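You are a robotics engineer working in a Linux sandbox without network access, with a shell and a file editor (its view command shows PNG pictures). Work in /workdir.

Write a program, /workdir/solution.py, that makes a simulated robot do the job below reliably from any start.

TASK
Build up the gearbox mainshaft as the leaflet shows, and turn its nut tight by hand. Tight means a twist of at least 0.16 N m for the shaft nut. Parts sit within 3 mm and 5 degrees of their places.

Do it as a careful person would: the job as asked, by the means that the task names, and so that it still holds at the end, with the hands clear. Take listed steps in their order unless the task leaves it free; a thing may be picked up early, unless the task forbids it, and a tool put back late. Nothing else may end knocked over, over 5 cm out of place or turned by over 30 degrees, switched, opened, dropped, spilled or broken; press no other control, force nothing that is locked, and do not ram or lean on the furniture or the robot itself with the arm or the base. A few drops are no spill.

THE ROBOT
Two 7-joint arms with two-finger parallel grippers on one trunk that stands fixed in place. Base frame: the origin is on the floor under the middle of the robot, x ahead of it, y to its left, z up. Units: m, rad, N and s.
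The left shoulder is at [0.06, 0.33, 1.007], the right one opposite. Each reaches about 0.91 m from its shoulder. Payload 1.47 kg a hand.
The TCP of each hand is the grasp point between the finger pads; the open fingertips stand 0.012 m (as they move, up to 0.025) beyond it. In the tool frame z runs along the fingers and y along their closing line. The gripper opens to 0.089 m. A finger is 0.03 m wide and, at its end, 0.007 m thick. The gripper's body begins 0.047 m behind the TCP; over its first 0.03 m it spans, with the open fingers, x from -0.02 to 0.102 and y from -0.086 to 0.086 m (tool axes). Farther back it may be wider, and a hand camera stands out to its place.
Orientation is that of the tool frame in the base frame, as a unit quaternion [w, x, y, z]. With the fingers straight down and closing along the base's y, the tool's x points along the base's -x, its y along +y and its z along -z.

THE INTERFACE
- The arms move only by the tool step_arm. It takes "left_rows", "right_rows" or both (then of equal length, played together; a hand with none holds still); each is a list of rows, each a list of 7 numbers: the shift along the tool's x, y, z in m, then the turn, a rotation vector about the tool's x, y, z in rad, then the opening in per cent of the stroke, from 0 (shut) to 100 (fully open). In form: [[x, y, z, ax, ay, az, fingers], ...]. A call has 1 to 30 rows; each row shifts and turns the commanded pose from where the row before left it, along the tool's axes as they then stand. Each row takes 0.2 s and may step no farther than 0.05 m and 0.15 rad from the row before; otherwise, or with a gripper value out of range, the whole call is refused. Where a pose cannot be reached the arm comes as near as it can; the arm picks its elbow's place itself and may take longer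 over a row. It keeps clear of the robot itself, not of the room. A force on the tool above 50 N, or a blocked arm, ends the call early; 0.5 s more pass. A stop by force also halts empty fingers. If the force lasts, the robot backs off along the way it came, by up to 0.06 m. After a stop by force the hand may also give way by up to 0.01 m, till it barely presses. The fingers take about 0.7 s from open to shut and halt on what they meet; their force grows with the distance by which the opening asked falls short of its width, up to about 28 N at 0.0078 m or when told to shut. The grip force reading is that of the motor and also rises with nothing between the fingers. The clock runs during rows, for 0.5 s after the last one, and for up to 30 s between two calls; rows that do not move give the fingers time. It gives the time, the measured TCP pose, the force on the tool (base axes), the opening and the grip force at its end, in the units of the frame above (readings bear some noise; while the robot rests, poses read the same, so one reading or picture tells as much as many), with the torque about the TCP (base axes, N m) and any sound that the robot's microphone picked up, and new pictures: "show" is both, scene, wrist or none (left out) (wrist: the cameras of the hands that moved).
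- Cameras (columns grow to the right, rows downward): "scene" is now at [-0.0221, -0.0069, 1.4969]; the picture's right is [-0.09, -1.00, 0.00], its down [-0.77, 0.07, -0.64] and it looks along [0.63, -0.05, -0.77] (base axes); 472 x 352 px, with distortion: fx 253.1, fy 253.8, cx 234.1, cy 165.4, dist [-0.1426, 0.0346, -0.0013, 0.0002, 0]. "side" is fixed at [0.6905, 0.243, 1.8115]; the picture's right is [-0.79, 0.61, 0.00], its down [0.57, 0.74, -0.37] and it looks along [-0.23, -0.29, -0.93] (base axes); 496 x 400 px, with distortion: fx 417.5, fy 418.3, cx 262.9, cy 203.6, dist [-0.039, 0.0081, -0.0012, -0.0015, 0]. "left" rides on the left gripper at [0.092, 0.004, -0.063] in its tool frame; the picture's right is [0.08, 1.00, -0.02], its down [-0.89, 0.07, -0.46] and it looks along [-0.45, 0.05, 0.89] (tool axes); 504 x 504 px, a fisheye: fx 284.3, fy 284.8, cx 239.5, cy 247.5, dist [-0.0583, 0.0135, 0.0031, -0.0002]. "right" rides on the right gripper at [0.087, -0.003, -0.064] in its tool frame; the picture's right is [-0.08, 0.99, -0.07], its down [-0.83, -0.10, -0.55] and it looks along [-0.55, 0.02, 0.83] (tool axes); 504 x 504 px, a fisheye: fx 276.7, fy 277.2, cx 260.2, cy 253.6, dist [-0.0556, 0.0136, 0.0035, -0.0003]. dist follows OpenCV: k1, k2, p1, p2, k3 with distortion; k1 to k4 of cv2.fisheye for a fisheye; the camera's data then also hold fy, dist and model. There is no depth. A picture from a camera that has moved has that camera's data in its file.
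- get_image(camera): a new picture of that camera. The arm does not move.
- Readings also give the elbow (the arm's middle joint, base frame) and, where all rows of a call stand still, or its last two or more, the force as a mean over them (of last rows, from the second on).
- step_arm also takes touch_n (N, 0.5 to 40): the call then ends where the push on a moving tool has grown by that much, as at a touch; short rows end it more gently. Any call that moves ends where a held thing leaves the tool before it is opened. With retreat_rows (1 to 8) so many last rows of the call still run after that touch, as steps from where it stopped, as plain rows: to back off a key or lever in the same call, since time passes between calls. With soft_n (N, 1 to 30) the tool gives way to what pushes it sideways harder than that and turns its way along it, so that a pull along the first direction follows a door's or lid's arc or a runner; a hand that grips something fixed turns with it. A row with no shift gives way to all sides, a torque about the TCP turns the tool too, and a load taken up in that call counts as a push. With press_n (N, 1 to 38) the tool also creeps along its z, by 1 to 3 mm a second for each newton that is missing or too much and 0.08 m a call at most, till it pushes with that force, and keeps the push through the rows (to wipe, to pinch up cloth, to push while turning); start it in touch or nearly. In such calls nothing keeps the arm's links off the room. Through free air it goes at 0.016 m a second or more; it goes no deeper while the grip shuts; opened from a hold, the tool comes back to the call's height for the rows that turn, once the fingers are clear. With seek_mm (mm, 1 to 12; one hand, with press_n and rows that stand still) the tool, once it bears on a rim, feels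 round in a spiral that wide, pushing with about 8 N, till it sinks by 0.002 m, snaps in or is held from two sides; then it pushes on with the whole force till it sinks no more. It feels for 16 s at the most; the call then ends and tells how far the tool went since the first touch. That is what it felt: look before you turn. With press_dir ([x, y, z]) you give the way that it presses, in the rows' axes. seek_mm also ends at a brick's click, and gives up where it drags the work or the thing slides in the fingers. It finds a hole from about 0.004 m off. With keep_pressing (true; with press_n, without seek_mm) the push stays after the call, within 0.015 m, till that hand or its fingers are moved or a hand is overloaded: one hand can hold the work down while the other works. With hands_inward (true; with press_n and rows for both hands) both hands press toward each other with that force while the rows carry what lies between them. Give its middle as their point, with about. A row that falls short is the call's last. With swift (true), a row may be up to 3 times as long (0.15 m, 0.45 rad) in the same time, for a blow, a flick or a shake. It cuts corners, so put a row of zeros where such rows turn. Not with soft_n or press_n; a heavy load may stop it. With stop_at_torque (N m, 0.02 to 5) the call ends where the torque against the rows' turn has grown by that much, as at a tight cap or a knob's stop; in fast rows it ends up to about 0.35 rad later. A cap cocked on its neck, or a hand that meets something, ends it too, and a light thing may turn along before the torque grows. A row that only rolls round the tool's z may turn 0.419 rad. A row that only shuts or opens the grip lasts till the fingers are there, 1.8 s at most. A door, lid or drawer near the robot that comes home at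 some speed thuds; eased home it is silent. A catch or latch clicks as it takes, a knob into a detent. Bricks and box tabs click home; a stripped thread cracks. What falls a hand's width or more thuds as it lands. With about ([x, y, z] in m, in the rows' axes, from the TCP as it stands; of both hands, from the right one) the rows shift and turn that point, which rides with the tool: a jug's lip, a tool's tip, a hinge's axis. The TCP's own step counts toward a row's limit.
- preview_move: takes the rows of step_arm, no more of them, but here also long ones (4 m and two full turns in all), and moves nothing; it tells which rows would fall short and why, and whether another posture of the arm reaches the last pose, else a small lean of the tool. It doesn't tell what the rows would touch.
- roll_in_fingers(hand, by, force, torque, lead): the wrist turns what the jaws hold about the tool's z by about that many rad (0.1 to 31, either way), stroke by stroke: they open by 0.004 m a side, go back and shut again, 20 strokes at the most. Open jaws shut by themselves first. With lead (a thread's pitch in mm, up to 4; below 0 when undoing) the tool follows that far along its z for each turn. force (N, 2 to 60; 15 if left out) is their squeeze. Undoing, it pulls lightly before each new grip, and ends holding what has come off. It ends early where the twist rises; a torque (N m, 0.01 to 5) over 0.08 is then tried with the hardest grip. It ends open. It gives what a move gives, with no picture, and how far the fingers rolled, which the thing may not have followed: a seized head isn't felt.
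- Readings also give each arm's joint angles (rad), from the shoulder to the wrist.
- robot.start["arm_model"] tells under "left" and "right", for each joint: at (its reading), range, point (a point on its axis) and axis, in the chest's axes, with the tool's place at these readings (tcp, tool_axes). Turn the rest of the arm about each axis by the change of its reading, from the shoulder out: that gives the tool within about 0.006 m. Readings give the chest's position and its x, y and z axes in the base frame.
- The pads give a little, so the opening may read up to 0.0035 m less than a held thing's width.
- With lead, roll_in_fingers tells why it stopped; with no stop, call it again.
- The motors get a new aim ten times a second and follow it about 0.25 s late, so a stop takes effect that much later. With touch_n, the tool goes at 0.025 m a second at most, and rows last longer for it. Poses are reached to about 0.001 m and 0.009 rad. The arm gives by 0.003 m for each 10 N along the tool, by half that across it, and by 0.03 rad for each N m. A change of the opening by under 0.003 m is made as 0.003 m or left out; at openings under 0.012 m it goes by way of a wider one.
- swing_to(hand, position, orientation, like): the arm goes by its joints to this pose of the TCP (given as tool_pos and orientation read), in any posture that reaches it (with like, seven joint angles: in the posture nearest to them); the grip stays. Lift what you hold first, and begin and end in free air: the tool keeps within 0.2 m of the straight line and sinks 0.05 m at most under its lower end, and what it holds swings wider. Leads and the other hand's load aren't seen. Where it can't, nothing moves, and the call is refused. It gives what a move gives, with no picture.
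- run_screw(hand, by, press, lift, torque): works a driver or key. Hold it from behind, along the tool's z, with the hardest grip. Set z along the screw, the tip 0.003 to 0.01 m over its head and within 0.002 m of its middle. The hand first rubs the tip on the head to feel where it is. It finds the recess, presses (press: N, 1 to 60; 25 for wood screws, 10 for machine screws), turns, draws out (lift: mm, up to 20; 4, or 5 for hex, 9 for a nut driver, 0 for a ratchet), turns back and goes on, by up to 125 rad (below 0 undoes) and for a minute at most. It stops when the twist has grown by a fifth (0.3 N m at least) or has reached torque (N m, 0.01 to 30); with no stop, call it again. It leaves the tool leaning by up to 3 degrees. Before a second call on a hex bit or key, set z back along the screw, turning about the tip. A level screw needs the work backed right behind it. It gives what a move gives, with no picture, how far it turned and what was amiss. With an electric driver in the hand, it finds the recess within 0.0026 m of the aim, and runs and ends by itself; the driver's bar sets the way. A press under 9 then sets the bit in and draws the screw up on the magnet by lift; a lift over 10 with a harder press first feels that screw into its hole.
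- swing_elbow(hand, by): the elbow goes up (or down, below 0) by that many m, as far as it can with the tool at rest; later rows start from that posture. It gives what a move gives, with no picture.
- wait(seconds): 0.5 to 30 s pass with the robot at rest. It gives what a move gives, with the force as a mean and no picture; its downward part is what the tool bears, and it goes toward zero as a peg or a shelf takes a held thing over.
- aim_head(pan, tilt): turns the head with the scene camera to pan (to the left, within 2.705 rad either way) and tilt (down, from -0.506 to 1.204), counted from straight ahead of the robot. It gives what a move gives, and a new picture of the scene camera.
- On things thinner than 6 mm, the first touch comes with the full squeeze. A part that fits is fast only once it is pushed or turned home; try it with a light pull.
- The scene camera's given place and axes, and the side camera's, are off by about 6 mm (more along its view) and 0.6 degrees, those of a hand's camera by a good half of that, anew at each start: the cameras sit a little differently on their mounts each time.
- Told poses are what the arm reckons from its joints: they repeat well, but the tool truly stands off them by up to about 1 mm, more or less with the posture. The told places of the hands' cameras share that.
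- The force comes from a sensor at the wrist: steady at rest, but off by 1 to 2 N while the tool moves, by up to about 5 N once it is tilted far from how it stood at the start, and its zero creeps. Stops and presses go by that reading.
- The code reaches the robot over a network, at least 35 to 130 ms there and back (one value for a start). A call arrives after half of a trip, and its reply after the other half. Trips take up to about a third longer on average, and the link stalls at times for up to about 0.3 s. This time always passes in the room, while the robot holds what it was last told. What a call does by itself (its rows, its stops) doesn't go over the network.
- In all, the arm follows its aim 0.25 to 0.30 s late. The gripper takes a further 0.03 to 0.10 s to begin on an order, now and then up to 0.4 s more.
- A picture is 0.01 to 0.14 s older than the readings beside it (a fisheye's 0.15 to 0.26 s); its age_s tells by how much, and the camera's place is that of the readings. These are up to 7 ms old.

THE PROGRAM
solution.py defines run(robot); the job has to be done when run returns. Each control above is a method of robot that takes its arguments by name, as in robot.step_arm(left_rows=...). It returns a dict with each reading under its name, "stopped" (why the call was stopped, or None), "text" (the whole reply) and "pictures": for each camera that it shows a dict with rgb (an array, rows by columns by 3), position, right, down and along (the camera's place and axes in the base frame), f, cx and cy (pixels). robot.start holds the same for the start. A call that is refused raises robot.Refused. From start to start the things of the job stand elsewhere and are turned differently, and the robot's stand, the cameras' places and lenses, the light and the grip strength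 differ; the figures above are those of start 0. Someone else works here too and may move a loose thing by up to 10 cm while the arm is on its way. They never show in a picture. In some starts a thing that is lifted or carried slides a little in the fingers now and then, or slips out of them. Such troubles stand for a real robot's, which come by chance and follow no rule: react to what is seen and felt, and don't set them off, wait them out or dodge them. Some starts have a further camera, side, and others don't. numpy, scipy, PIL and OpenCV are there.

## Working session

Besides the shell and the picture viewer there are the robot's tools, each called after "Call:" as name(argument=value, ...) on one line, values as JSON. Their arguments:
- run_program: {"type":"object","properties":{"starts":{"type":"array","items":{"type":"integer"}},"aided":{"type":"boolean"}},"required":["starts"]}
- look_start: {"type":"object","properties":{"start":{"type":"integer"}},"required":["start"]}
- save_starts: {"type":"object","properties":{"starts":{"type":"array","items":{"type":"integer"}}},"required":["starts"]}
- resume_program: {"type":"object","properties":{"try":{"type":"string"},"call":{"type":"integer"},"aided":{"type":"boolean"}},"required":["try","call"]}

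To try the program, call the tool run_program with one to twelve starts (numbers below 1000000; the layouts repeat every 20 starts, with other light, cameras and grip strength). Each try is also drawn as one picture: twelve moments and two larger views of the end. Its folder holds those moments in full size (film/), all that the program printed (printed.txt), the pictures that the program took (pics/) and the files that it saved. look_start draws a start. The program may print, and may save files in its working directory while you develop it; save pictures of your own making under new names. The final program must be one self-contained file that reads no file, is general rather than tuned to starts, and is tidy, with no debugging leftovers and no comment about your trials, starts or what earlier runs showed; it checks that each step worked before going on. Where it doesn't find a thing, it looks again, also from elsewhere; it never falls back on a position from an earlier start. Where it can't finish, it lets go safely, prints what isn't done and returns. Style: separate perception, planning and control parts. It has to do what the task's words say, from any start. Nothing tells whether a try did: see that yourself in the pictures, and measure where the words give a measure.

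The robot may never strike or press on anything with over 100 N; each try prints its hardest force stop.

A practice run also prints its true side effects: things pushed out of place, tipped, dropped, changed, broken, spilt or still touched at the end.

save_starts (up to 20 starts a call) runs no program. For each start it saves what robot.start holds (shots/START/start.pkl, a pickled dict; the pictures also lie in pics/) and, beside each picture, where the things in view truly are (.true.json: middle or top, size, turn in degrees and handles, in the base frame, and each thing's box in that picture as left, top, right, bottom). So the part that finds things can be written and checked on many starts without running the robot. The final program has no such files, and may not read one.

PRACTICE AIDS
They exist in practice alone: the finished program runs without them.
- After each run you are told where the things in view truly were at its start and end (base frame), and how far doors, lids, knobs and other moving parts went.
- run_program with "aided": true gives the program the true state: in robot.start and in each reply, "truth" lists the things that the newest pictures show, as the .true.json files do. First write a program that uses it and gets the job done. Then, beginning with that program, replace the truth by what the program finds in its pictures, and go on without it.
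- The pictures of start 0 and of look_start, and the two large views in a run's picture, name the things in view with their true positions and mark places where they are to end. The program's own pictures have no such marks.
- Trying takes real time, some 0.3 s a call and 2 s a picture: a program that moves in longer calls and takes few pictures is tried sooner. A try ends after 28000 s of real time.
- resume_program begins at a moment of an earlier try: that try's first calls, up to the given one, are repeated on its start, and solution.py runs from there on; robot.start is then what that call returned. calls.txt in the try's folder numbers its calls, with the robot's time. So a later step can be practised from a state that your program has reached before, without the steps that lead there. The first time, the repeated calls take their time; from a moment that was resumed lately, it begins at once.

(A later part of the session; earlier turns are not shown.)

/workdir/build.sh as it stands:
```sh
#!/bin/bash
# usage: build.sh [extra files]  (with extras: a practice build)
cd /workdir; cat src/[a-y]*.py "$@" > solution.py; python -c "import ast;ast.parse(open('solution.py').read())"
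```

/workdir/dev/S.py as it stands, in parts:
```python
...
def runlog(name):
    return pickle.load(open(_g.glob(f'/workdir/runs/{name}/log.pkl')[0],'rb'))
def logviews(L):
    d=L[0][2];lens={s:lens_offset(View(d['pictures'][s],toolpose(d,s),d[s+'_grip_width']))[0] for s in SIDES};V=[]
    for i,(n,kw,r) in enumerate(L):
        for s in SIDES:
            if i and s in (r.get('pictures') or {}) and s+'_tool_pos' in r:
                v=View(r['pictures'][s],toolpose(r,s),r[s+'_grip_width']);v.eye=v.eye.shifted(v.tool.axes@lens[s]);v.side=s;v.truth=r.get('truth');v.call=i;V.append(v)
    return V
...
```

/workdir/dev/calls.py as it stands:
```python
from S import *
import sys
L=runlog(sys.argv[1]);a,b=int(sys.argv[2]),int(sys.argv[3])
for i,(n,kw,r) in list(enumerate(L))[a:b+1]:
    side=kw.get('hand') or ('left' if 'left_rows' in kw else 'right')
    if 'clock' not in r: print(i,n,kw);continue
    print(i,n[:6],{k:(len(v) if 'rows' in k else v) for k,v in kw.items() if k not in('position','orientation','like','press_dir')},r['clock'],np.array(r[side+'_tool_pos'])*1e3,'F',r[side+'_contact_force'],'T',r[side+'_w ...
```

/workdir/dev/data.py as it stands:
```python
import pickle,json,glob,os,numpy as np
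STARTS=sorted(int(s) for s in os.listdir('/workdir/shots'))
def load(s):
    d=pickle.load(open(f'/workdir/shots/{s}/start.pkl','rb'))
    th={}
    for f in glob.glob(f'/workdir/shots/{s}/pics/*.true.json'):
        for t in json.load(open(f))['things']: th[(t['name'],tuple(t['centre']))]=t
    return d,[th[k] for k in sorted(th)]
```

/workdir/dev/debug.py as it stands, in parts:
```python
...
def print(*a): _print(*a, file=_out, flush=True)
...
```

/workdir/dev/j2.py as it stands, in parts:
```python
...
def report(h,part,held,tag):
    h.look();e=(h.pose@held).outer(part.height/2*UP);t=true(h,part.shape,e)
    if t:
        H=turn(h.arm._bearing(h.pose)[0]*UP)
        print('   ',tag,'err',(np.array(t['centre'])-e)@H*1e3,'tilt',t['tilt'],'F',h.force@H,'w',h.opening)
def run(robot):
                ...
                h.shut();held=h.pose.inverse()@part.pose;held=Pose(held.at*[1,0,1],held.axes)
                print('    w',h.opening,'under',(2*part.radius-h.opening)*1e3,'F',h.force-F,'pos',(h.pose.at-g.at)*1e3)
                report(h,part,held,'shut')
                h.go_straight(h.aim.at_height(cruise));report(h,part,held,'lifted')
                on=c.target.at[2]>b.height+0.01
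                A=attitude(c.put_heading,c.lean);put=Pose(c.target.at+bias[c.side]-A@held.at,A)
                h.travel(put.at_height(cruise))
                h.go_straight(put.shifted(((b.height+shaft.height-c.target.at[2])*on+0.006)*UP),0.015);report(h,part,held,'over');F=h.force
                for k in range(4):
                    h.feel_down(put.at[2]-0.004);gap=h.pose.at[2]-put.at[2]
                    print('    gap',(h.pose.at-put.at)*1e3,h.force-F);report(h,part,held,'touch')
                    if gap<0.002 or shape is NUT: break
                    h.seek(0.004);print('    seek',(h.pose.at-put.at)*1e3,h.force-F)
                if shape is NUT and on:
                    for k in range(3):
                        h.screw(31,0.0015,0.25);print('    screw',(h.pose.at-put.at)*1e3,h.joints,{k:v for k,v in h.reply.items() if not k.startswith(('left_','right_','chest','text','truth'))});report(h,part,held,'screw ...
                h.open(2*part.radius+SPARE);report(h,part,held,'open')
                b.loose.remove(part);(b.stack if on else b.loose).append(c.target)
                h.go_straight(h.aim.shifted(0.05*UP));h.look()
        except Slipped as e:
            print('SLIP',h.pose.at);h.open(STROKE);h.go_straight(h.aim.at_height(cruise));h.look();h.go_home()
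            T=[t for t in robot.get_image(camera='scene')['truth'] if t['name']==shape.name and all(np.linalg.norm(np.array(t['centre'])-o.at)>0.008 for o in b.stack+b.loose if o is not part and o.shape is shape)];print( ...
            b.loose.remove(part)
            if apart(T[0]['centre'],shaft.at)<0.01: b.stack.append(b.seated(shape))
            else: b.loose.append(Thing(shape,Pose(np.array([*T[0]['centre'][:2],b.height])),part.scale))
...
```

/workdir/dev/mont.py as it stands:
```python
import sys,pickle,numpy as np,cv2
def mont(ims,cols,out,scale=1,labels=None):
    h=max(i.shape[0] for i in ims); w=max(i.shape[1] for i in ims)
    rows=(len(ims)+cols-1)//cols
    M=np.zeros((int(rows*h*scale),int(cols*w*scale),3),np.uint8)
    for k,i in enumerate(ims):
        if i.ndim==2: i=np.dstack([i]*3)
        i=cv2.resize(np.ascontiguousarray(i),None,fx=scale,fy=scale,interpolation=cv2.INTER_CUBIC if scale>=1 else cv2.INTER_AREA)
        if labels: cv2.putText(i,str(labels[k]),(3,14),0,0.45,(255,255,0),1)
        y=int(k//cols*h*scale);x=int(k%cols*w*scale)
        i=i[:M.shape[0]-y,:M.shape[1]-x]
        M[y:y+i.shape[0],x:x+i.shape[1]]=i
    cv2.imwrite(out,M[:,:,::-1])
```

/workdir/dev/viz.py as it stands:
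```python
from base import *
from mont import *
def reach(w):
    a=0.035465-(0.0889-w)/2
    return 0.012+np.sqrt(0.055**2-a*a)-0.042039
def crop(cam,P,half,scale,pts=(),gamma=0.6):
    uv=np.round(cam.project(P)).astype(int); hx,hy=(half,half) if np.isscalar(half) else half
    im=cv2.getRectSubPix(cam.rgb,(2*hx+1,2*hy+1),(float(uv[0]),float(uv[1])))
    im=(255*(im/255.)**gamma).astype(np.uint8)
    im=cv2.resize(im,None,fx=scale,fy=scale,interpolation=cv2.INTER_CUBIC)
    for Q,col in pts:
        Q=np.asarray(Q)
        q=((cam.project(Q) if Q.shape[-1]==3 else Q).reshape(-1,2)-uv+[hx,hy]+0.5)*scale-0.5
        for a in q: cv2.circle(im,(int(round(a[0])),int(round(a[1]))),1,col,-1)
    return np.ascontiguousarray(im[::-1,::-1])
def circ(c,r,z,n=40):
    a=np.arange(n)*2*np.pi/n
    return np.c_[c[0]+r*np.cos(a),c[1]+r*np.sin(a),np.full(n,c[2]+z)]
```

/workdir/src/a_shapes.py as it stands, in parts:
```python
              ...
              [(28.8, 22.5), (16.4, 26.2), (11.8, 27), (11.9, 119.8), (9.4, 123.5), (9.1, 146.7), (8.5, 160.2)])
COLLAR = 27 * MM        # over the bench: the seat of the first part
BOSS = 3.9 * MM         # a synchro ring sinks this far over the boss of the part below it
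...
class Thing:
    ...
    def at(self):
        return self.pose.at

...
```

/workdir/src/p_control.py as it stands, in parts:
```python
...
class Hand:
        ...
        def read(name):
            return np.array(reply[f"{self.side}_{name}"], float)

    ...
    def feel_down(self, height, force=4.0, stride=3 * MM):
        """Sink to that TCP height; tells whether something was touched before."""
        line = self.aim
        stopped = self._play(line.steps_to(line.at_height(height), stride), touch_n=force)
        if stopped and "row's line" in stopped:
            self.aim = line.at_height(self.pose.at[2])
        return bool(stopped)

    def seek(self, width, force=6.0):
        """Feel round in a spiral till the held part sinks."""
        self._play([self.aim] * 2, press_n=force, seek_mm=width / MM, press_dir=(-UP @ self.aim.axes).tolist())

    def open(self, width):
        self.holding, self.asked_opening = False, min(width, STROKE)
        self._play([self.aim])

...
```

Call:
run_program(starts=[2], aided=true)

```text
start 2: the program ran to its end; ended at 718 s after 340 calls; force stops 0; side effects: none; picture: runs/012_start2/film.png
truly, at the start (base frame, m): large bearing middle [0.413, 0.243, 0.75], turned -164.0 degrees; large gear middle [0.504, 0.253, 0.755], turned 167.0 degrees; synchro hub middle [0.564, -0.009, 0.754], turned -38.0 degrees; medium gear middle [0.373, 0.354, 0.753], turned 113.0 degrees; bronze spacer middle [0.556, -0.277, 0.748], turned 110.0 degrees; small gear middle [0.51, -0.099, 0.749], turned 103.0 degrees; small bearing middle [0.422, 0.067, 0.748], turned -116.0 degrees; synchro ring middle [0.434, -0.024, 0.746], turned 61.0 degrees; synchro ring middle [0.45, 0.357, 0.746], turned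 -53.0 degrees; shaft nut middle [0.628, -0.179, 0.749], turned 132.0 degrees
truly, at the end (base frame, m): large bearing middle [0.513, 0.097, 0.779], turned 165.0 degrees; large gear middle [0.513, 0.096, 0.799], turned 129.0 degrees; synchro hub middle [0.513, 0.097, 0.823], turned -40.0 degrees; medium gear middle [0.514, 0.097, 0.846], turned 52.0 degrees; bronze spacer middle [0.513, 0.096, 0.862], turned 161.0 degrees; small gear middle [0.513, 0.097, 0.874], turned 122.0 degrees; small bearing middle [0.514, 0.096, 0.887], turned -115.0 degrees; synchro ring middle [0.513, 0.096, 0.811], turned 72.0 degrees; synchro ring middle [0.513, 0.097, 0.835], turned -122.0 degrees; shaft nut middle [0.513, 0.096, 0.9], turned -120.0 degrees
```

```bash
cd /workdir && cat runs/012_start2/out.txt | grep -v "changed by as much" | cut -c1-420
```

```text
shaft [513.67  96.68 742.32] 0.9966507859601361 {'left': array([ 0.01, -0.2 ,  0.  ]), 'right': array([-0.21,  0.24,  0.  ])}
===== large bearing left 0.63 1.22 0.7 call 29
    w 0.0496 under 0.2325383132041059 F [ 0.  -0.2  0.1] pos [-0.27  0.7  -0.18]
    shut err [ 0.   -0.45  0.5 ] tilt 0 F [-0.32 -0.01  0.5 ] w 0.0496
    lifted err [ 0.51  0.48 -0.1 ] tilt 0 F [ 0.03 -0.09 -1.8 ] w 0.0496
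    over err [ 0.5  -0.23  0.2 ] tilt 0 F [ 0.14  0.01 -1.6 ] w 0.0496
    gap [ 0.03  0.25 94.09] [-0.1 -0.1 -0.5]
    touch err [0.32 0.18 0.5 ] tilt 2 F [ 0.  0. -2.] w 0.0496
    seek [-0.27  0.25 14.09] [-0.1 -0.3 -0.1]
    gap [-0.37 -0.05  8.59] [-0.7  0.2  1.3]
    touch err [-0.45 -0.14 -0.  ] tilt 2 F [-0.18  0.41 -0.4 ] w 0.0491
      [49 106s] stopped in row 2 (left hand): it sank and bears again, or is held from two sides; the commanded pose is now the measured one
    seek [-0.97 -0.05  1.99] [-0.7  0.2  2. ]
    gap [-1.07 -0.25  1.99] [-0.6 -0.3  1.8]
    touch err [0.32 0.38 0.52] tilt 0 F [-0.47 -0.25 -0.4 ] w 0.0491
    open err [0.32 0.38 0.62] tilt 0 F [-0.01  0.14 -0.3 ] w 0.064
===== large gear left 0.63 0.87 0.17 call 59
    w 0.0752 under 0.5454582360702315 F [-0.9 -0.2  1.6] pos [0.17 0.82 0.31]
    shut err [-0.58  0.22  0.07] tilt 0 F [-0.4   0.32  0.2 ] w 0.0752
    lifted err [-0.43  0.35  0.87] tilt 0 F [ 0.21 -0.09 -4.2 ] w 0.0752
    over err [-0.39  0.44 -0.12] tilt 0 F [ 0.05  0.3  -3.9 ] w 0.0752
    gap [-0.49  0.07 46.34] [ 0.1 -0.5 -0.2]
    touch err [-0.19  0.4   0.48] tilt 1 F [ 0.05 -0.31 -4.4 ] w 0.0752
      [76 163s] stopped in row 2 (left hand): it sank and bears again, or is held from two sides; the commanded pose is now the measured one
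    seek [-0.19  0.27  1.74] [-0.5 -0.9  0.3]
    gap [-0.19  0.27  1.74] [-0.8 -0.6  0.3]
    touch err [-0.61  0.37  1.03] tilt 0 F [-0.74 -0.18 -4.2 ] w 0.0752
    open err [-0.59  0.37  1.14] tilt 0 F [ 0.03  0.2  -0.4 ] w 0.0888
===== synchro ring left 0.63 0.52 0.7 call 86
    w 0.0496 under 0.2325383132041059 F [ 0.5 -0.3  2.9] pos [0.87 0.34 1.12]
    shut err [ 0.09  0.14 -0.26] tilt 0 F [ 0.73 -0.54  2.3 ] w 0.0496
      [96 194s] stopped in row 6 (left hand): the held thing left the tool; the commanded pose is now the measured one
SLIP [ 0.43 -0.03  0.91]
[{'name': 'synchro ring', 'centre': [0.434, -0.025, 0.746], 'size': [0.05, 0.05, 0.008], 'yaw': 63.0, 'tilt': 0, 'foot_top_z': [0.742, 0.75]}]
===== synchro ring left 0.63 2.44 1.4 call 102
    w 0.0496 under 0.2325383132041059 F [-0.3 -0.3  2.7] pos [ 0.68 -0.13  0.52]
    shut err [-0.69 -0.21 -0.26] tilt 0 F [0.48 0.52 3.8 ] w 0.0496
      [112 218s] stopped in row 6 (left hand): the held thing left the tool; the commanded pose is now the measured one
SLIP [0.45 0.35 0.91]
[{'name': 'synchro ring', 'centre': [0.45, 0.364, 0.746], 'size': [0.05, 0.05, 0.008], 'yaw': -51.0, 'tilt': 0, 'foot_top_z': [0.742, 0.75]}]
===== synchro ring left 0.63 0.52 0.7 call 118
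    w 0.0491 under 0.7325383132041063 F [0.  0.  0.1] pos [-0.33 -0.16  0.12]
    shut err [ 0.    0.07 -0.26] tilt 0 F [ 0.22 -0.01 -0.3 ] w 0.0491
    lifted err [ 0.98 -0.03  0.44] tilt 0 F [-0.04  0.14 -0.8 ] w 0.0491
    over err [0.78 0.29 0.17] tilt 0 F [ 0.08 -0.06 -0.7 ] w 0.0491
    gap [-0.03  0.38  2.1 ] [-0.6 -0.2  0.9]
    touch err [ 0.38 -0.03  0.07] tilt 0 F [-0.29  0.12 -0.2 ] w 0.0491
      [136 263s] stopped in row 2 (left hand): it sank and bears again, or is held from two sides; the commanded pose is now the measured one
    seek [-1.73 -1.72  1.6 ] [0.2 0.7 1.2]
    gap [-1.73 -1.72  1.5 ] [-0.2  0.5  1.3]
    touch err [0.02 0.25 0.52] tilt 0 F [0.13 0.15 0.2 ] w 0.0491
    open err [0.02 0.25 0.62] tilt 0 F [-0.14 -0.01 -0.2 ] w 0.0631
===== synchro hub right 0.63 2.09 2.09 call 147
    w 0.056 under -0.187557089211407 F [ 0.1 -0.3  0.3] pos [ 0.06  0.27 -0.7 ]
    shut err [ 0.5   1.06 -0.23] tilt 0 F [-0.5  -0.06  1.  ] w 0.056
    lifted err [ 0.13  0.81 -0.03] tilt 0 F [-0.09  0.05 -1.2 ] w 0.056
    over err [-0.19  0.83 -0.23] tilt 0 F [-0.14 -0.04 -1.1 ] w 0.056
    gap [-0.04  0.25 26.84] [ 0.5 -0.9  0. ]
    touch err [ 0.14  0.41 -0.33] tilt 0 F [-0.72 -0.04 -1.  ] w 0.056
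      [164 313s] stopped in row 2 (right hand): it sank and bears again, or is held from two sides; the commanded pose is now the measured one
    seek [-0.14 -0.45  1.94] [0.2 0.5 2.5]
    gap [-0.14 -0.45  1.94] [0.4 0.5 2.2]
    touch err [-0.21  0.55  0.35] tilt 0 F [-0.03 -0.45  0.9 ] w 0.056
    open err [-0.16  0.64  0.35] tilt 0 F [-0.19 -0.12  0.8 ] w 0.0692
===== synchro ring left 0.63 2.62 1.4 call 175
    w 0.05 under -0.16746168679589862 F [ 0.1 -0.1 -0.1] pos [ 0.33 -0.06  0.62]
    shut err [-0.   -0.01 -0.26] tilt 0 F [-0.32  0.16  0.2 ] w 0.05
    lifted err [-0.35 -0.21  0.34] tilt 0 F [-0.09 -0.05 -0.1 ] w 0.05
    over err [-0.51 -0.31  0.12] tilt 0 F [-0.1  -0.02 -0.3 ] w 0.05
    gap [-0.44 -0.61  2.1 ] [ 0.  -0.3  0.8]
    touch err [-0.97  0.01  0.22] tilt 0 F [-0.38 -0.17  0.2 ] w 0.05
    seek [-0.54  1.49  1.1 ] [ 0.  -0.8  4.7]
    gap [-0.84  1.49  1.1 ] [-0.5 -0.2  1. ]
    touch err [-0.18  0.1   1.2 ] tilt 0 F [-2.52 -1.15 -0.4 ] w 0.05
    open err [-1.52  0.6   1.  ] tilt 0 F [-0.18 -0.14 -0.1 ] w 0.0636
===== medium gear left 0.3 2.44 1.4 call 202
    w 0.0552 under 0.014452451030141922 F [-0.4  0.   0.2] pos [-0.48  0.24 -0.21]
    shut err [-0.   -0.1   0.02] tilt 0 F [0.38 0.32 0.5 ] w 0.0552
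    lifted err [0.56 0.86 0.02] tilt 0 F [ 0.   0.  -1.5] w 0.0552
    over err [0.78 0.75 0.12] tilt 0 F [-0.02  0.1  -1.7 ] w 0.0552
    gap [-0.25 -0.57  2.5 ] [0.1 0.  0. ]
    touch err [0.12 0.49 0.52] tilt 0 F [ 0.  0. -1.] w 0.0552
      [219 417s] stopped in row 2 (left hand): it sank and bears again, or is held from two sides; the commanded pose is now the measured one
    seek [-1.05 -0.37  2.3 ] [ 1.3 -0.2 -0.1]
    gap [-1.05 -0.37  2.2 ] [0.3 0.1 1.6]
    touch err [ 0.1  -0.3   0.52] tilt 0 F [ 0.12 -0.08  0.3 ] w 0.0552
      [222 431s] stopped in row 2 (left hand): it sank and bears again, or is held from two sides; the commanded pose is now the measured one
    seek [-0.35 -0.67  1.8 ] [-0.2  0.   1.9]
    gap [-0.45 -0.67  1.8 ] [ 0.1 -0.3  1.9]
    touch err [1.18 0.67 0.91] tilt 0 F [-0.19  0.47  0.2 ] w 0.0552
    open err [1.18 0.67 0.91] tilt 0 F [-0.02  0.1   0.1 ] w 0.0696
===== bronze spacer right 0.0 -0.52 0.35 call 233
    w 0.0336 under -0.11253425352683588 F [ 0.1  0.3 -0.1] pos [ 0.6  -0.4  -0.24]
    shut err [-0.   -0.09 -0.1 ] tilt 0 F [0.37 0.56 0.6 ] w 0.0336
    lifted err [0.2  0.06 0.1 ] tilt 0 F [0.25 0.37 0.2 ] w 0.0336
    over err [ 0.29 -0.11 -0.31] tilt 0 F [0.54 0.01 0.5 ] w 0.0336
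    gap [-0.15  0.09  1.98] [ 0.5 -0.1  0.4]
    touch err [-0.18  0.07  0.29] tilt 0 F [ 0.78 -0.19  1.  ] w 0.0336
    open err [-0.27  0.1   0.29] tilt 0 F [0.85 0.   0.7 ] w 0.0476
===== small gear left 0.0 -0.35 -0.0 call 257
    w 0.044 under 0.45062417537806293 F [-0.1  0.2  0. ] pos [ 0.4  -0.4  -0.43]
    shut err [ 0.    0.24 -0.05] tilt 0 F [-0.45  0.37  0.4 ] w 0.044
    lifted err [-0.04 -0.52  0.35] tilt 0 F [-0.22  0.03 -0.8 ] w 0.044
    over err [ 0.01 -0.33  0.15] tilt 0 F [-0.1  0.1 -0.8] w 0.044
    gap [-0.19 -0.37  2.01] [-0.1  0.3  1.4]
    touch err [-0.59 -0.1  -0.25] tilt 0 F [-0.2  0.4  0.5] w 0.044
    seek [-0.89  0.03  1.81] [-1.1 -0.5  6.2]
    gap [-0.99  0.43  1.81] [0.  0.  1.6]
    touch err [ 0.03 -0.02  0.96] tilt 0 F [ 0.2 -0.1  0.4] w 0.044
    open err [ 0.03 -0.02 -0.04] tilt 0 F [-0.1 -0.1  0.3] w 0.0584
===== small bearing left 0.0 0.17 0.17 call 284
    w 0.04 under 0.2646909570689082 F [-0.1 -0.1  0.1] pos [ 0.2   0.   -0.38]
    shut err [-0.   -0.01 -0.1 ] tilt 0 F [0.  0.  0.4] w 0.04
    lifted err [-0.34  0.36  0.4 ] tilt 0 F [-0.08  0.12 -0.5 ] w 0.04
    over err [0.84 0.11 0.4 ] tilt 1 F [-0.16  0.23 -0.5 ] w 0.04
    gap [-0.07 -0.03  1.96] [0.2 0.1 1. ]
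    touch err [ 0.33 -0.45  0.3 ] tilt 0 F [0.13 0.18 0.6 ] w 0.04
    open err [ 0.35 -0.35  0.3 ] tilt 0 F [0.02 0.1  0.5 ] w 0.0545
===== shaft nut right 0.0 -0.35 0.17 call 309
    w 0.0336 under 0.2861260529787926 F [-0.2  0.  -0.2] pos [ 0.   -0.2  -0.41]
    shut err [ 0.34 -0.77  0.4 ] tilt 0 F [0.78 0.5  0.4 ] w 0.0336
    lifted err [-0.09  0.24  0.  ] tilt 0 F [ 0.85  0.31 -0.3 ] w 0.0336
    over err [0.1  0.05 0.4 ] tilt 0 F [ 0.92  0.04 -0.1 ] w 0.0336
    gap [ 0.07 -0.35  8.4 ] [0.  0.2 1.2]
    touch err [-0.54 -0.38 -0.2 ] tilt 0 F [1.7  1.02 0.  ] w 0.0336
      [326] , tilt: [0.082, 0.929]
fingers rolled: 21.118
strokes: 7
    screw [-0.43 -0.65  4.6 ] [ 0.93  0.57 -0.24  1.4   0.14  1.19  2.77] {'stopped': None, 'clock': 666.0, 'head pan, tilt': [0.082, 0.929], 'fingers rolled': 21.118, 'strokes': 7, 'pictures': {}}
    screwed err [-0.23 -0.02 -0.4 ] tilt 0 F [ 0.68 -0.76  0.3 ] w 0.0504
      [328 691s] the twist at the wrist rose to the torque asked for
    screw [-0.03 -0.35  4.7 ] [ 0.75  0.56  0.01  1.4  -0.01  1.18  1.45] {'stopped': 'the twist at the wrist rose to the torque asked for', 'clock': 691.3, 'head pan, tilt': [0.082, 0.929], 'fingers rolled': 2.339, 'strokes': 3, 'pictures': {}}
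    screwed err [ 0.27  0.85 -1.5 ] tilt 0 F [-0.36 -0.82  0.5 ] w 0.0504
      [330 704s] the twist at the wrist rose to the torque asked for
    screw [-0.23 -0.15  4.7 ] [ 0.75  0.56  0.    1.4  -0.    1.18  1.5 ] {'stopped': 'the twist at the wrist rose to the torque asked for', 'clock': 704.1, 'head pan, tilt': [0.082, 0.929], 'fingers rolled': 0.017, 'strokes': 2, 'pictures': {}}
    screwed err [-0.06  0.87 -1.6 ] tilt 0 F [-0.39 -0.9   0.4 ] w 0.0504
    open err [-0.06  0.87 -1.5 ] tilt 0 F [-0.25 -0.91  0.6 ] w 0.0476
large bearing [-0.67  0.32 36.68] 0
large gear [-0.67 -0.68 56.68] 0
synchro hub [-0.67  0.32 80.68] 0
medium gear [  0.33   0.32 103.68] 0
bronze spacer [ -0.67  -0.68 119.68] 0
small gear [ -0.67   0.32 131.68] 0
small bearing [  0.33  -0.68 144.68] 0
synchro ring [-0.67 -0.68 68.68] 0
synchro ring [-0.67  0.32 92.68] 0
shaft nut [ -0.67  -0.68 157.68] 0
calls 341 clock 717.7 cpu 10
```

```bash
cd /workdir/dev && python calls.py 012_start2 92 97; python calls.py 012_start2 109 113;python calls.py 012_start2 324 331; python - <<'E'
from S import *
L=runlog('012_start2');print(L[96][2]['text'][-300:]);print(L[328][2]['text'][-300:])
V=logviews(L);mont([v.rgb for v in V if v.call in(92,95,111,127,129,133,135,325,331)]+[V[-2].rgb],4,'a.png',0.9)
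E
```

```text
92 step_a {'left_rows': 1, 'show': 'wrist'} 187.7 [430.1 -26.  804.8] F [0.0, 0.2, -0.4] T [0.0, -0.01, 0.01] w 0.064  
93 step_a {'left_rows': 7, 'touch_n': 4.0} 189.7 [431.  -25.6 771.1] F [0.0, 0.0, -0.1] T [0.02, 0.01, 0.03] w 0.064  
94 step_a {'left_rows': 2} 191.5 [431.  -25.9 771.2] F [0.5, -0.1, 2.5] T [0.04, 0.03, 0.02] w 0.0496  
95 step_a {'left_rows': 1, 'show': 'wrist'} 192.3 [430.9 -25.9 771.2] F [0.9, -0.1, 2.3] T [0.06, 0.01, 0.01] w 0.0496  
96 step_a {'left_rows': 7} 193.9 [430.  -25.4 911.7] F [0.3, 0.8, -0.8] T [-0.03, -0.01, -0.01] w 0.0008  topped in row 6 (left hand): the held thing left the tool; the com
97 step_a {'left_rows': 1} 195.4 [429.8 -25.4 911.8] F [-0.1, 0.1, -0.3] T [0.01, -0.01, 0.01] w 0.0888  
109 step_a {'left_rows': 8, 'touch_n': 4.0} 213.6 [453.2 354.2 770.6] F [0.0, -0.1, 0.3] T [-0.01, -0.04, -0.03] w 0.064  
110 step_a {'left_rows': 2} 215.3 [454.1 354.  770.6] F [-0.3, -0.2, 2.9] T [0.01, 0.06, -0.04] w 0.0496  
111 step_a {'left_rows': 1, 'show': 'wrist'} 216.2 [454.2 354.  770.6] F [-0.7, -0.1, 3.8] T [-0.02, -0.04, -0.02] w 0.0496  
112 step_a {'left_rows': 7} 218.0 [453.7 354.2 905.1] F [0.1, -0.2, 0.2] T [0.01, -0.02, -0.03] w 0.0  topped in row 6 (left hand): the held thing left the tool; the com
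113 step_a {'left_rows': 1} 219.4 [453.7 354.2 904.9] F [0.0, 0.0, 0.0] T [-0.01, -0.02, -0.02] w 0.0888  
324 step_a {'right_rows': 8, 'touch_n': 4.0} 599.3 [513.7  96.6 926. ] F [0.9, 0.4, 1.1] T [-0.06, 0.12, 0.01] w 0.0336  topped in row 5 (right hand): the force on the tool changed by as 
325 step_a {'right_rows': 1, 'show': 'wrist'} 600.1 [513.7  96.5 926. ] F [1.5, 1.3, 0.0] T [-0.28, 0.1, 0.04] w 0.0336  
326 roll_i {'hand': 'right', 'by': 31, 'lead': 1.5, 'torque': 0.25} 666.0 [513.2  96.3 922.2] F [0.9, 0.3, 0.3] T [-0.04, 0.14, 0.01] w 0.0504  ingers rolled: 21.118
strokes: 7
327 step_a {'right_rows': 1, 'show': 'wrist'} 666.9 [513.2  96.3 922.2] F [1.0, 0.2, 0.3] T [-0.03, 0.15, 0.01] w 0.0504  
328 roll_i {'hand': 'right', 'by': 31, 'lead': 1.5, 'torque': 0.25} 691.3 [513.6  96.6 922.3] F [0.9, 0.4, 0.7] T [-0.05, 0.14, 0.02] w 0.0504  ingers rolled: 2.339
strokes: 3
stopped: the twist at the wrist ro
329 step_a {'right_rows': 1, 'show': 'wrist'} 692.2 [513.6  96.6 922.3] F [0.8, 0.4, 0.5] T [-0.05, 0.12, 0.01] w 0.0504  
330 roll_i {'hand': 'right', 'by': 31, 'lead': 1.5, 'torque': 0.25} 704.1 [513.4  96.8 922.3] F [0.9, 0.4, 0.6] T [-0.05, 0.14, 0.01] w 0.0504  ingers rolled: 0.017
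strokes: 2
stopped: the twist at the wrist ro
331 step_a {'right_rows': 1, 'show': 'wrist'} 705.0 [513.4  96.8 922.4] F [0.9, 0.4, 0.4] T [-0.04, 0.13, 0.01] w 0.0504  
oints allow a turn about the tool's z of: [1.745, -3.316]
chest position: [-0.0, 0.0001, 1.007]
chest axes: [[1.0, 0.0, 0.0], [0.0, 1.0, -0.0001], [0.0, 0.0001, 1.0]]
head pan, tilt: [0.082, 0.929]
stopped in row 6 (left hand): the held thing left the tool; the commanded pose is now the measured one
, 0.01, 1.398, -0.007, 1.182, 1.447]
right_elbow: [0.2069, -0.1929, 1.2269]
chest position: [-0.0, -0.0, 1.007]
chest axes: [[1.0, 0.0, 0.0], [0.0, 1.0, 0.0], [0.0, 0.0, 1.0]]
head pan, tilt: [0.082, 0.929]
fingers rolled: 2.339
strokes: 3
stopped: the twist at the wrist rose to the torque asked for
```

View /workdir/dev/a.png

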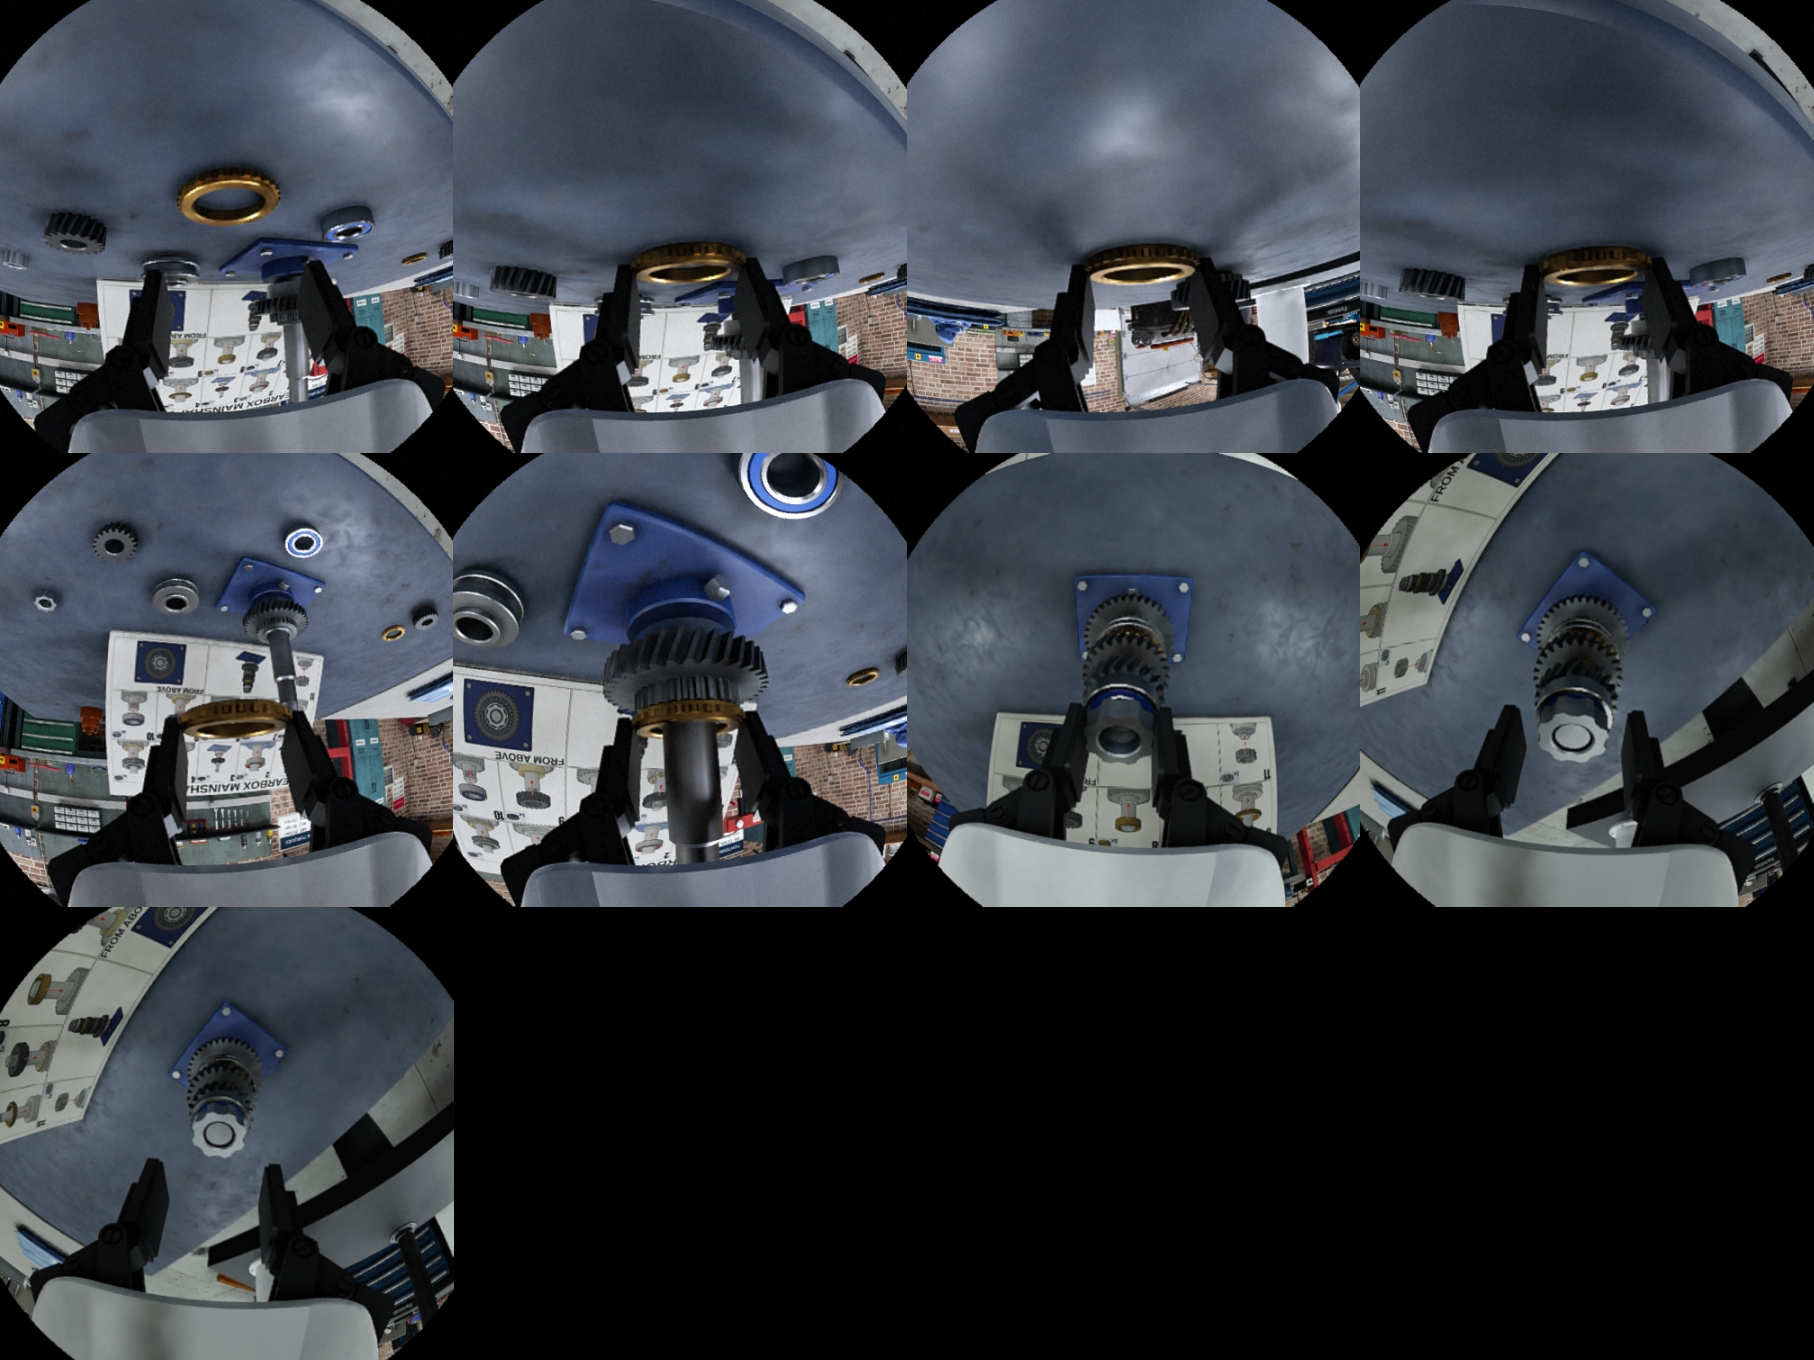

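```bash
cd /workdir && sed -i 's/^COLLAR = 27 \* MM  /COLLAR = 29.2 * MM/' src/a_shapes.py && python - <<'E'
s=open('dev/j2.py').read()
s=s.replace("for k in range(4):\n                    h.feel_down(put.at[2]-0.004);","for k in range(9):\n                    z0=h.pose.at[2];h.feel_down(put.at[2]-0.004);")
s=s.replace("h.seek(0.004);print","if z0-h.pose.at[2]<0.001: h.seek(0.004);print").replace("if gap<0.002 or","if gap<0.0015 or")
s=s.replace("report(h,part,held,'screwed')","report(h,part,held,'screwed')\n                        if h.reply['stopped']: break")
open('dev/j2.py','w').write(s)
E
./build.sh dev/j2.py dev/debug.py
```

```text
(no output)
```

Call:
run_program(starts=[0,4,15,16,18,6], aided=true)

```text
start 0: the program ran to its end; ended at 701 s after 373 calls; force stops 0; side effects: none; picture: runs/013_start0/film.png
truly, at the start (base frame, m): large bearing middle [0.573, 0.292, 0.748], turned 165.0 degrees; large gear middle [0.566, -0.267, 0.754], turned 69.0 degrees; synchro hub middle [0.524, -0.015, 0.753], turned 173.0 degrees; medium gear middle [0.642, -0.419, 0.752], turned 76.0 degrees; bronze spacer middle [0.57, 0.058, 0.747], turned 49.0 degrees; small gear middle [0.453, 0.114, 0.748], turned 10.0 degrees; small bearing middle [0.66, -0.205, 0.747], turned 107.0 degrees; synchro ring middle [0.486, -0.131, 0.745], turned 129.0 degrees; synchro ring middle [0.643, -0.309, 0.745], turned -148.0 degrees; shaft nut middle [0.726, 0.189, 0.748], turned -156.0 degrees
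truly, at the end (base frame, m): large bearing middle [0.614, -0.116, 0.777], turned 120.0 degrees; large gear middle [0.614, -0.117, 0.797], turned 108.0 degrees; synchro hub middle [0.613, -0.116, 0.821], turned 173.0 degrees; medium gear middle [0.613, -0.117, 0.844], turned 115.0 degrees; bronze spacer middle [0.613, -0.117, 0.86], turned 28.0 degrees; small gear middle [0.613, -0.117, 0.872], turned -21.0 degrees; small bearing middle [0.614, -0.117, 0.885], turned 137.0 degrees; synchro ring middle [0.614, -0.116, 0.809], turned 149.0 degrees; synchro ring middle [0.613, -0.116, 0.833], turned -109.0 degrees; shaft nut middle [0.614, -0.117, 0.898], turned 172.0 degrees

start 4: the program ran to its end; ended at 664 s after 340 calls; force stops 0; side effects: none; picture: runs/013_start4/film.png
truly, at the start (base frame, m): large bearing middle [0.564, 0.29, 0.752], turned -171.0 degrees; large gear middle [0.603, 0.014, 0.757], turned -118.0 degrees; synchro hub middle [0.53, 0.519, 0.757], turned 63.0 degrees; medium gear middle [0.637, 0.225, 0.755], turned -75.0 degrees; bronze spacer middle [0.692, -0.06, 0.751], turned -24.0 degrees; small gear middle [0.468, 0.036, 0.752], turned -48.0 degrees; small bearing middle [0.576, -0.139, 0.751], turned -33.0 degrees; synchro ring middle [0.39, 0.199, 0.749], turned -65.0 degrees; synchro ring middle [0.475, 0.218, 0.749], turned 35.0 degrees; shaft nut middle [0.476, 0.372, 0.751], turned -132.0 degrees
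truly, at the end (base frame, m): large bearing middle [0.569, 0.163, 0.781], turned -31.0 degrees; large gear middle [0.568, 0.163, 0.801], turned -154.0 degrees; synchro hub middle [0.568, 0.163, 0.826], turned 3.0 degrees; medium gear middle [0.568, 0.163, 0.849], turned 145.0 degrees; bronze spacer middle [0.568, 0.163, 0.866], turned -14.0 degrees; small gear middle [0.568, 0.163, 0.878], turned -28.0 degrees; small bearing middle [0.568, 0.163, 0.891], turned -3.0 degrees; synchro ring middle [0.569, 0.163, 0.814], turned -125.0 degrees; synchro ring middle [0.568, 0.163, 0.838], turned -124.0 degrees; shaft nut middle [0.569, 0.163, 0.904], turned -179.0 degrees

start 15: the program ran to its end; ended at 707 s after 362 calls; force stops 0; side effects: none; picture: runs/013_start15/film.png
truly, at the start (base frame, m): large bearing middle [0.49, 0.075, 0.747], turned -41.0 degrees; large gear middle [0.47, 0.204, 0.752], turned 54.0 degrees; synchro hub middle [0.523, -0.087, 0.752], turned -3.0 degrees; medium gear middle [0.557, 0.182, 0.75], turned -75.0 degrees; bronze spacer middle [0.614, -0.278, 0.745], turned -111.0 degrees; small gear middle [0.794, -0.367, 0.746], turned -125.0 degrees; small bearing middle [0.575, -0.205, 0.745], turned 35.0 degrees; synchro ring middle [0.546, -0.418, 0.743], turned 105.0 degrees; synchro ring middle [0.651, 0.045, 0.743], turned 101.0 degrees; shaft nut middle [0.722, 0.287, 0.746], turned -140.0 degrees
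truly, at the end (base frame, m): large bearing middle [0.627, -0.086, 0.777], turned -69.0 degrees; large gear middle [0.627, -0.086, 0.797], turned 5.0 degrees; synchro hub middle [0.626, -0.086, 0.822], turned -3.0 degrees; medium gear middle [0.626, -0.086, 0.846], turned -104.0 degrees; bronze spacer middle [0.627, -0.086, 0.863], turned -90.0 degrees; small gear middle [0.626, -0.086, 0.875], turned -95.0 degrees; small bearing middle [0.626, -0.086, 0.888], turned 46.0 degrees; synchro ring middle [0.627, -0.086, 0.81], turned 155.0 degrees; synchro ring middle [0.626, -0.086, 0.834], turned 121.0 degrees; shaft nut middle [0.627, -0.086, 0.902], turned -155.0 degrees

start 16: the program ran to its end; ended at 733 s after 347 calls; force stops 0; side effects: none; picture: runs/013_start16/film.png
truly, at the start (base frame, m): large bearing middle [0.444, -0.483, 0.742], turned 141.0 degrees; large gear middle [0.595, -0.039, 0.748], turned -81.0 degrees; synchro hub middle [0.47, -0.254, 0.747], turned -115.0 degrees; medium gear middle [0.606, 0.063, 0.746], turned -61.0 degrees; bronze spacer middle [0.713, 0.127, 0.741], turned 97.0 degrees; small gear middle [0.556, -0.211, 0.742], turned 79.0 degrees; small bearing middle [0.517, -0.397, 0.741], turned -116.0 degrees; synchro ring middle [0.456, -0.01, 0.739], turned -115.0 degrees; synchro ring middle [0.657, -0.507, 0.739], turned -134.0 degrees; shaft nut middle [0.492, 0.124, 0.742], turned 120.0 degrees
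truly, at the end (base frame, m): large bearing middle [0.579, -0.132, 0.771], turned -132.0 degrees; large gear middle [0.579, -0.133, 0.791], turned -51.0 degrees; synchro hub middle [0.579, -0.132, 0.815], turned -73.0 degrees; medium gear middle [0.579, -0.133, 0.837], turned -68.0 degrees; bronze spacer middle [0.579, -0.133, 0.854], turned 66.0 degrees; small gear middle [0.579, -0.133, 0.866], turned -71.0 degrees; small bearing middle [0.579, -0.133, 0.878], turned -75.0 degrees; synchro ring middle [0.578, -0.133, 0.803], turned -125.0 degrees; synchro ring middle [0.579, -0.132, 0.827], turned -104.0 degrees; shaft nut middle [0.579, -0.133, 0.891], turned -13.0 degrees

start 18: the program ran to its end; ended at 672 s after 373 calls; force stops 0; side effects: none; picture: runs/013_start18/film.png
truly, at the start (base frame, m): large bearing middle [0.489, 0.121, 0.754], turned -31.0 degrees; large gear middle [0.541, -0.095, 0.76], turned 136.0 degrees; synchro hub middle [0.385, 0.092, 0.759], turned 127.0 degrees; medium gear middle [0.424, 0.236, 0.758], turned -150.0 degrees; bronze spacer middle [0.528, 0.271, 0.753], turned -98.0 degrees; small gear middle [0.386, -0.17, 0.754], turned -160.0 degrees; small bearing middle [0.588, -0.198, 0.753], turned -43.0 degrees; synchro ring middle [0.434, -0.099, 0.751], turned -178.0 degrees; synchro ring middle [0.334, 0.23, 0.751], turned -106.0 degrees; shaft nut middle [0.463, -0.309, 0.753], turned -87.0 degrees
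truly, at the end (base frame, m): large bearing middle [0.498, 0.0, 0.784], turned -5.0 degrees; large gear middle [0.499, 0.001, 0.804], turned 151.0 degrees; synchro hub middle [0.499, 0.001, 0.829], turned 117.0 degrees; medium gear middle [0.499, 0.0, 0.852], turned 170.0 degrees; bronze spacer middle [0.499, 0.001, 0.868], turned -118.0 degrees; small gear middle [0.498, 0.001, 0.881], turned -140.0 degrees; small bearing middle [0.499, 0.001, 0.894], turned -14.0 degrees; synchro ring middle [0.499, 0.001, 0.817], turned -137.0 degrees; synchro ring middle [0.498, 0.001, 0.841], turned -156.0 degrees; shaft nut middle [0.498, 0.001, 0.907], turned 75.0 degrees

start 6: the program ran to its end; ended at 728 s after 368 calls; force stops 0; side effects: none; picture: runs/013_start6/film.png
truly, at the start (base frame, m): large bearing middle [0.578, 0.357, 0.745], turned -43.0 degrees; large gear middle [0.643, -0.075, 0.75], turned -112.0 degrees; synchro hub middle [0.569, 0.185, 0.75], turned 47.0 degrees; medium gear middle [0.557, -0.139, 0.749], turned -34.0 degrees; bronze spacer middle [0.691, -0.292, 0.744], turned -158.0 degrees; small gear middle [0.635, 0.014, 0.745], turned -163.0 degrees; small bearing middle [0.5, 0.306, 0.744], turned 84.0 degrees; synchro ring middle [0.691, -0.173, 0.742], turned -145.0 degrees; synchro ring middle [0.461, 0.439, 0.742], turned 152.0 degrees; shaft nut middle [0.463, 0.156, 0.744], turned 79.0 degrees
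truly, at the end (base frame, m): large bearing middle [0.61, 0.104, 0.775], turned -122.0 degrees; large gear middle [0.61, 0.104, 0.795], turned -82.0 degrees; synchro hub middle [0.609, 0.104, 0.82], turned 1.0 degrees; medium gear middle [0.61, 0.104, 0.842], turned -4.0 degrees; bronze spacer middle [0.61, 0.104, 0.859], turned -117.0 degrees; small gear middle [0.61, 0.104, 0.872], turned 177.0 degrees; small bearing middle [0.61, 0.104, 0.885], turned 54.0 degrees; synchro ring middle [0.61, 0.104, 0.807], turned -104.0 degrees; synchro ring middle [0.609, 0.104, 0.831], turned 84.0 degrees; shaft nut middle [0.61, 0.104, 0.898], turned 139.0 degrees
```

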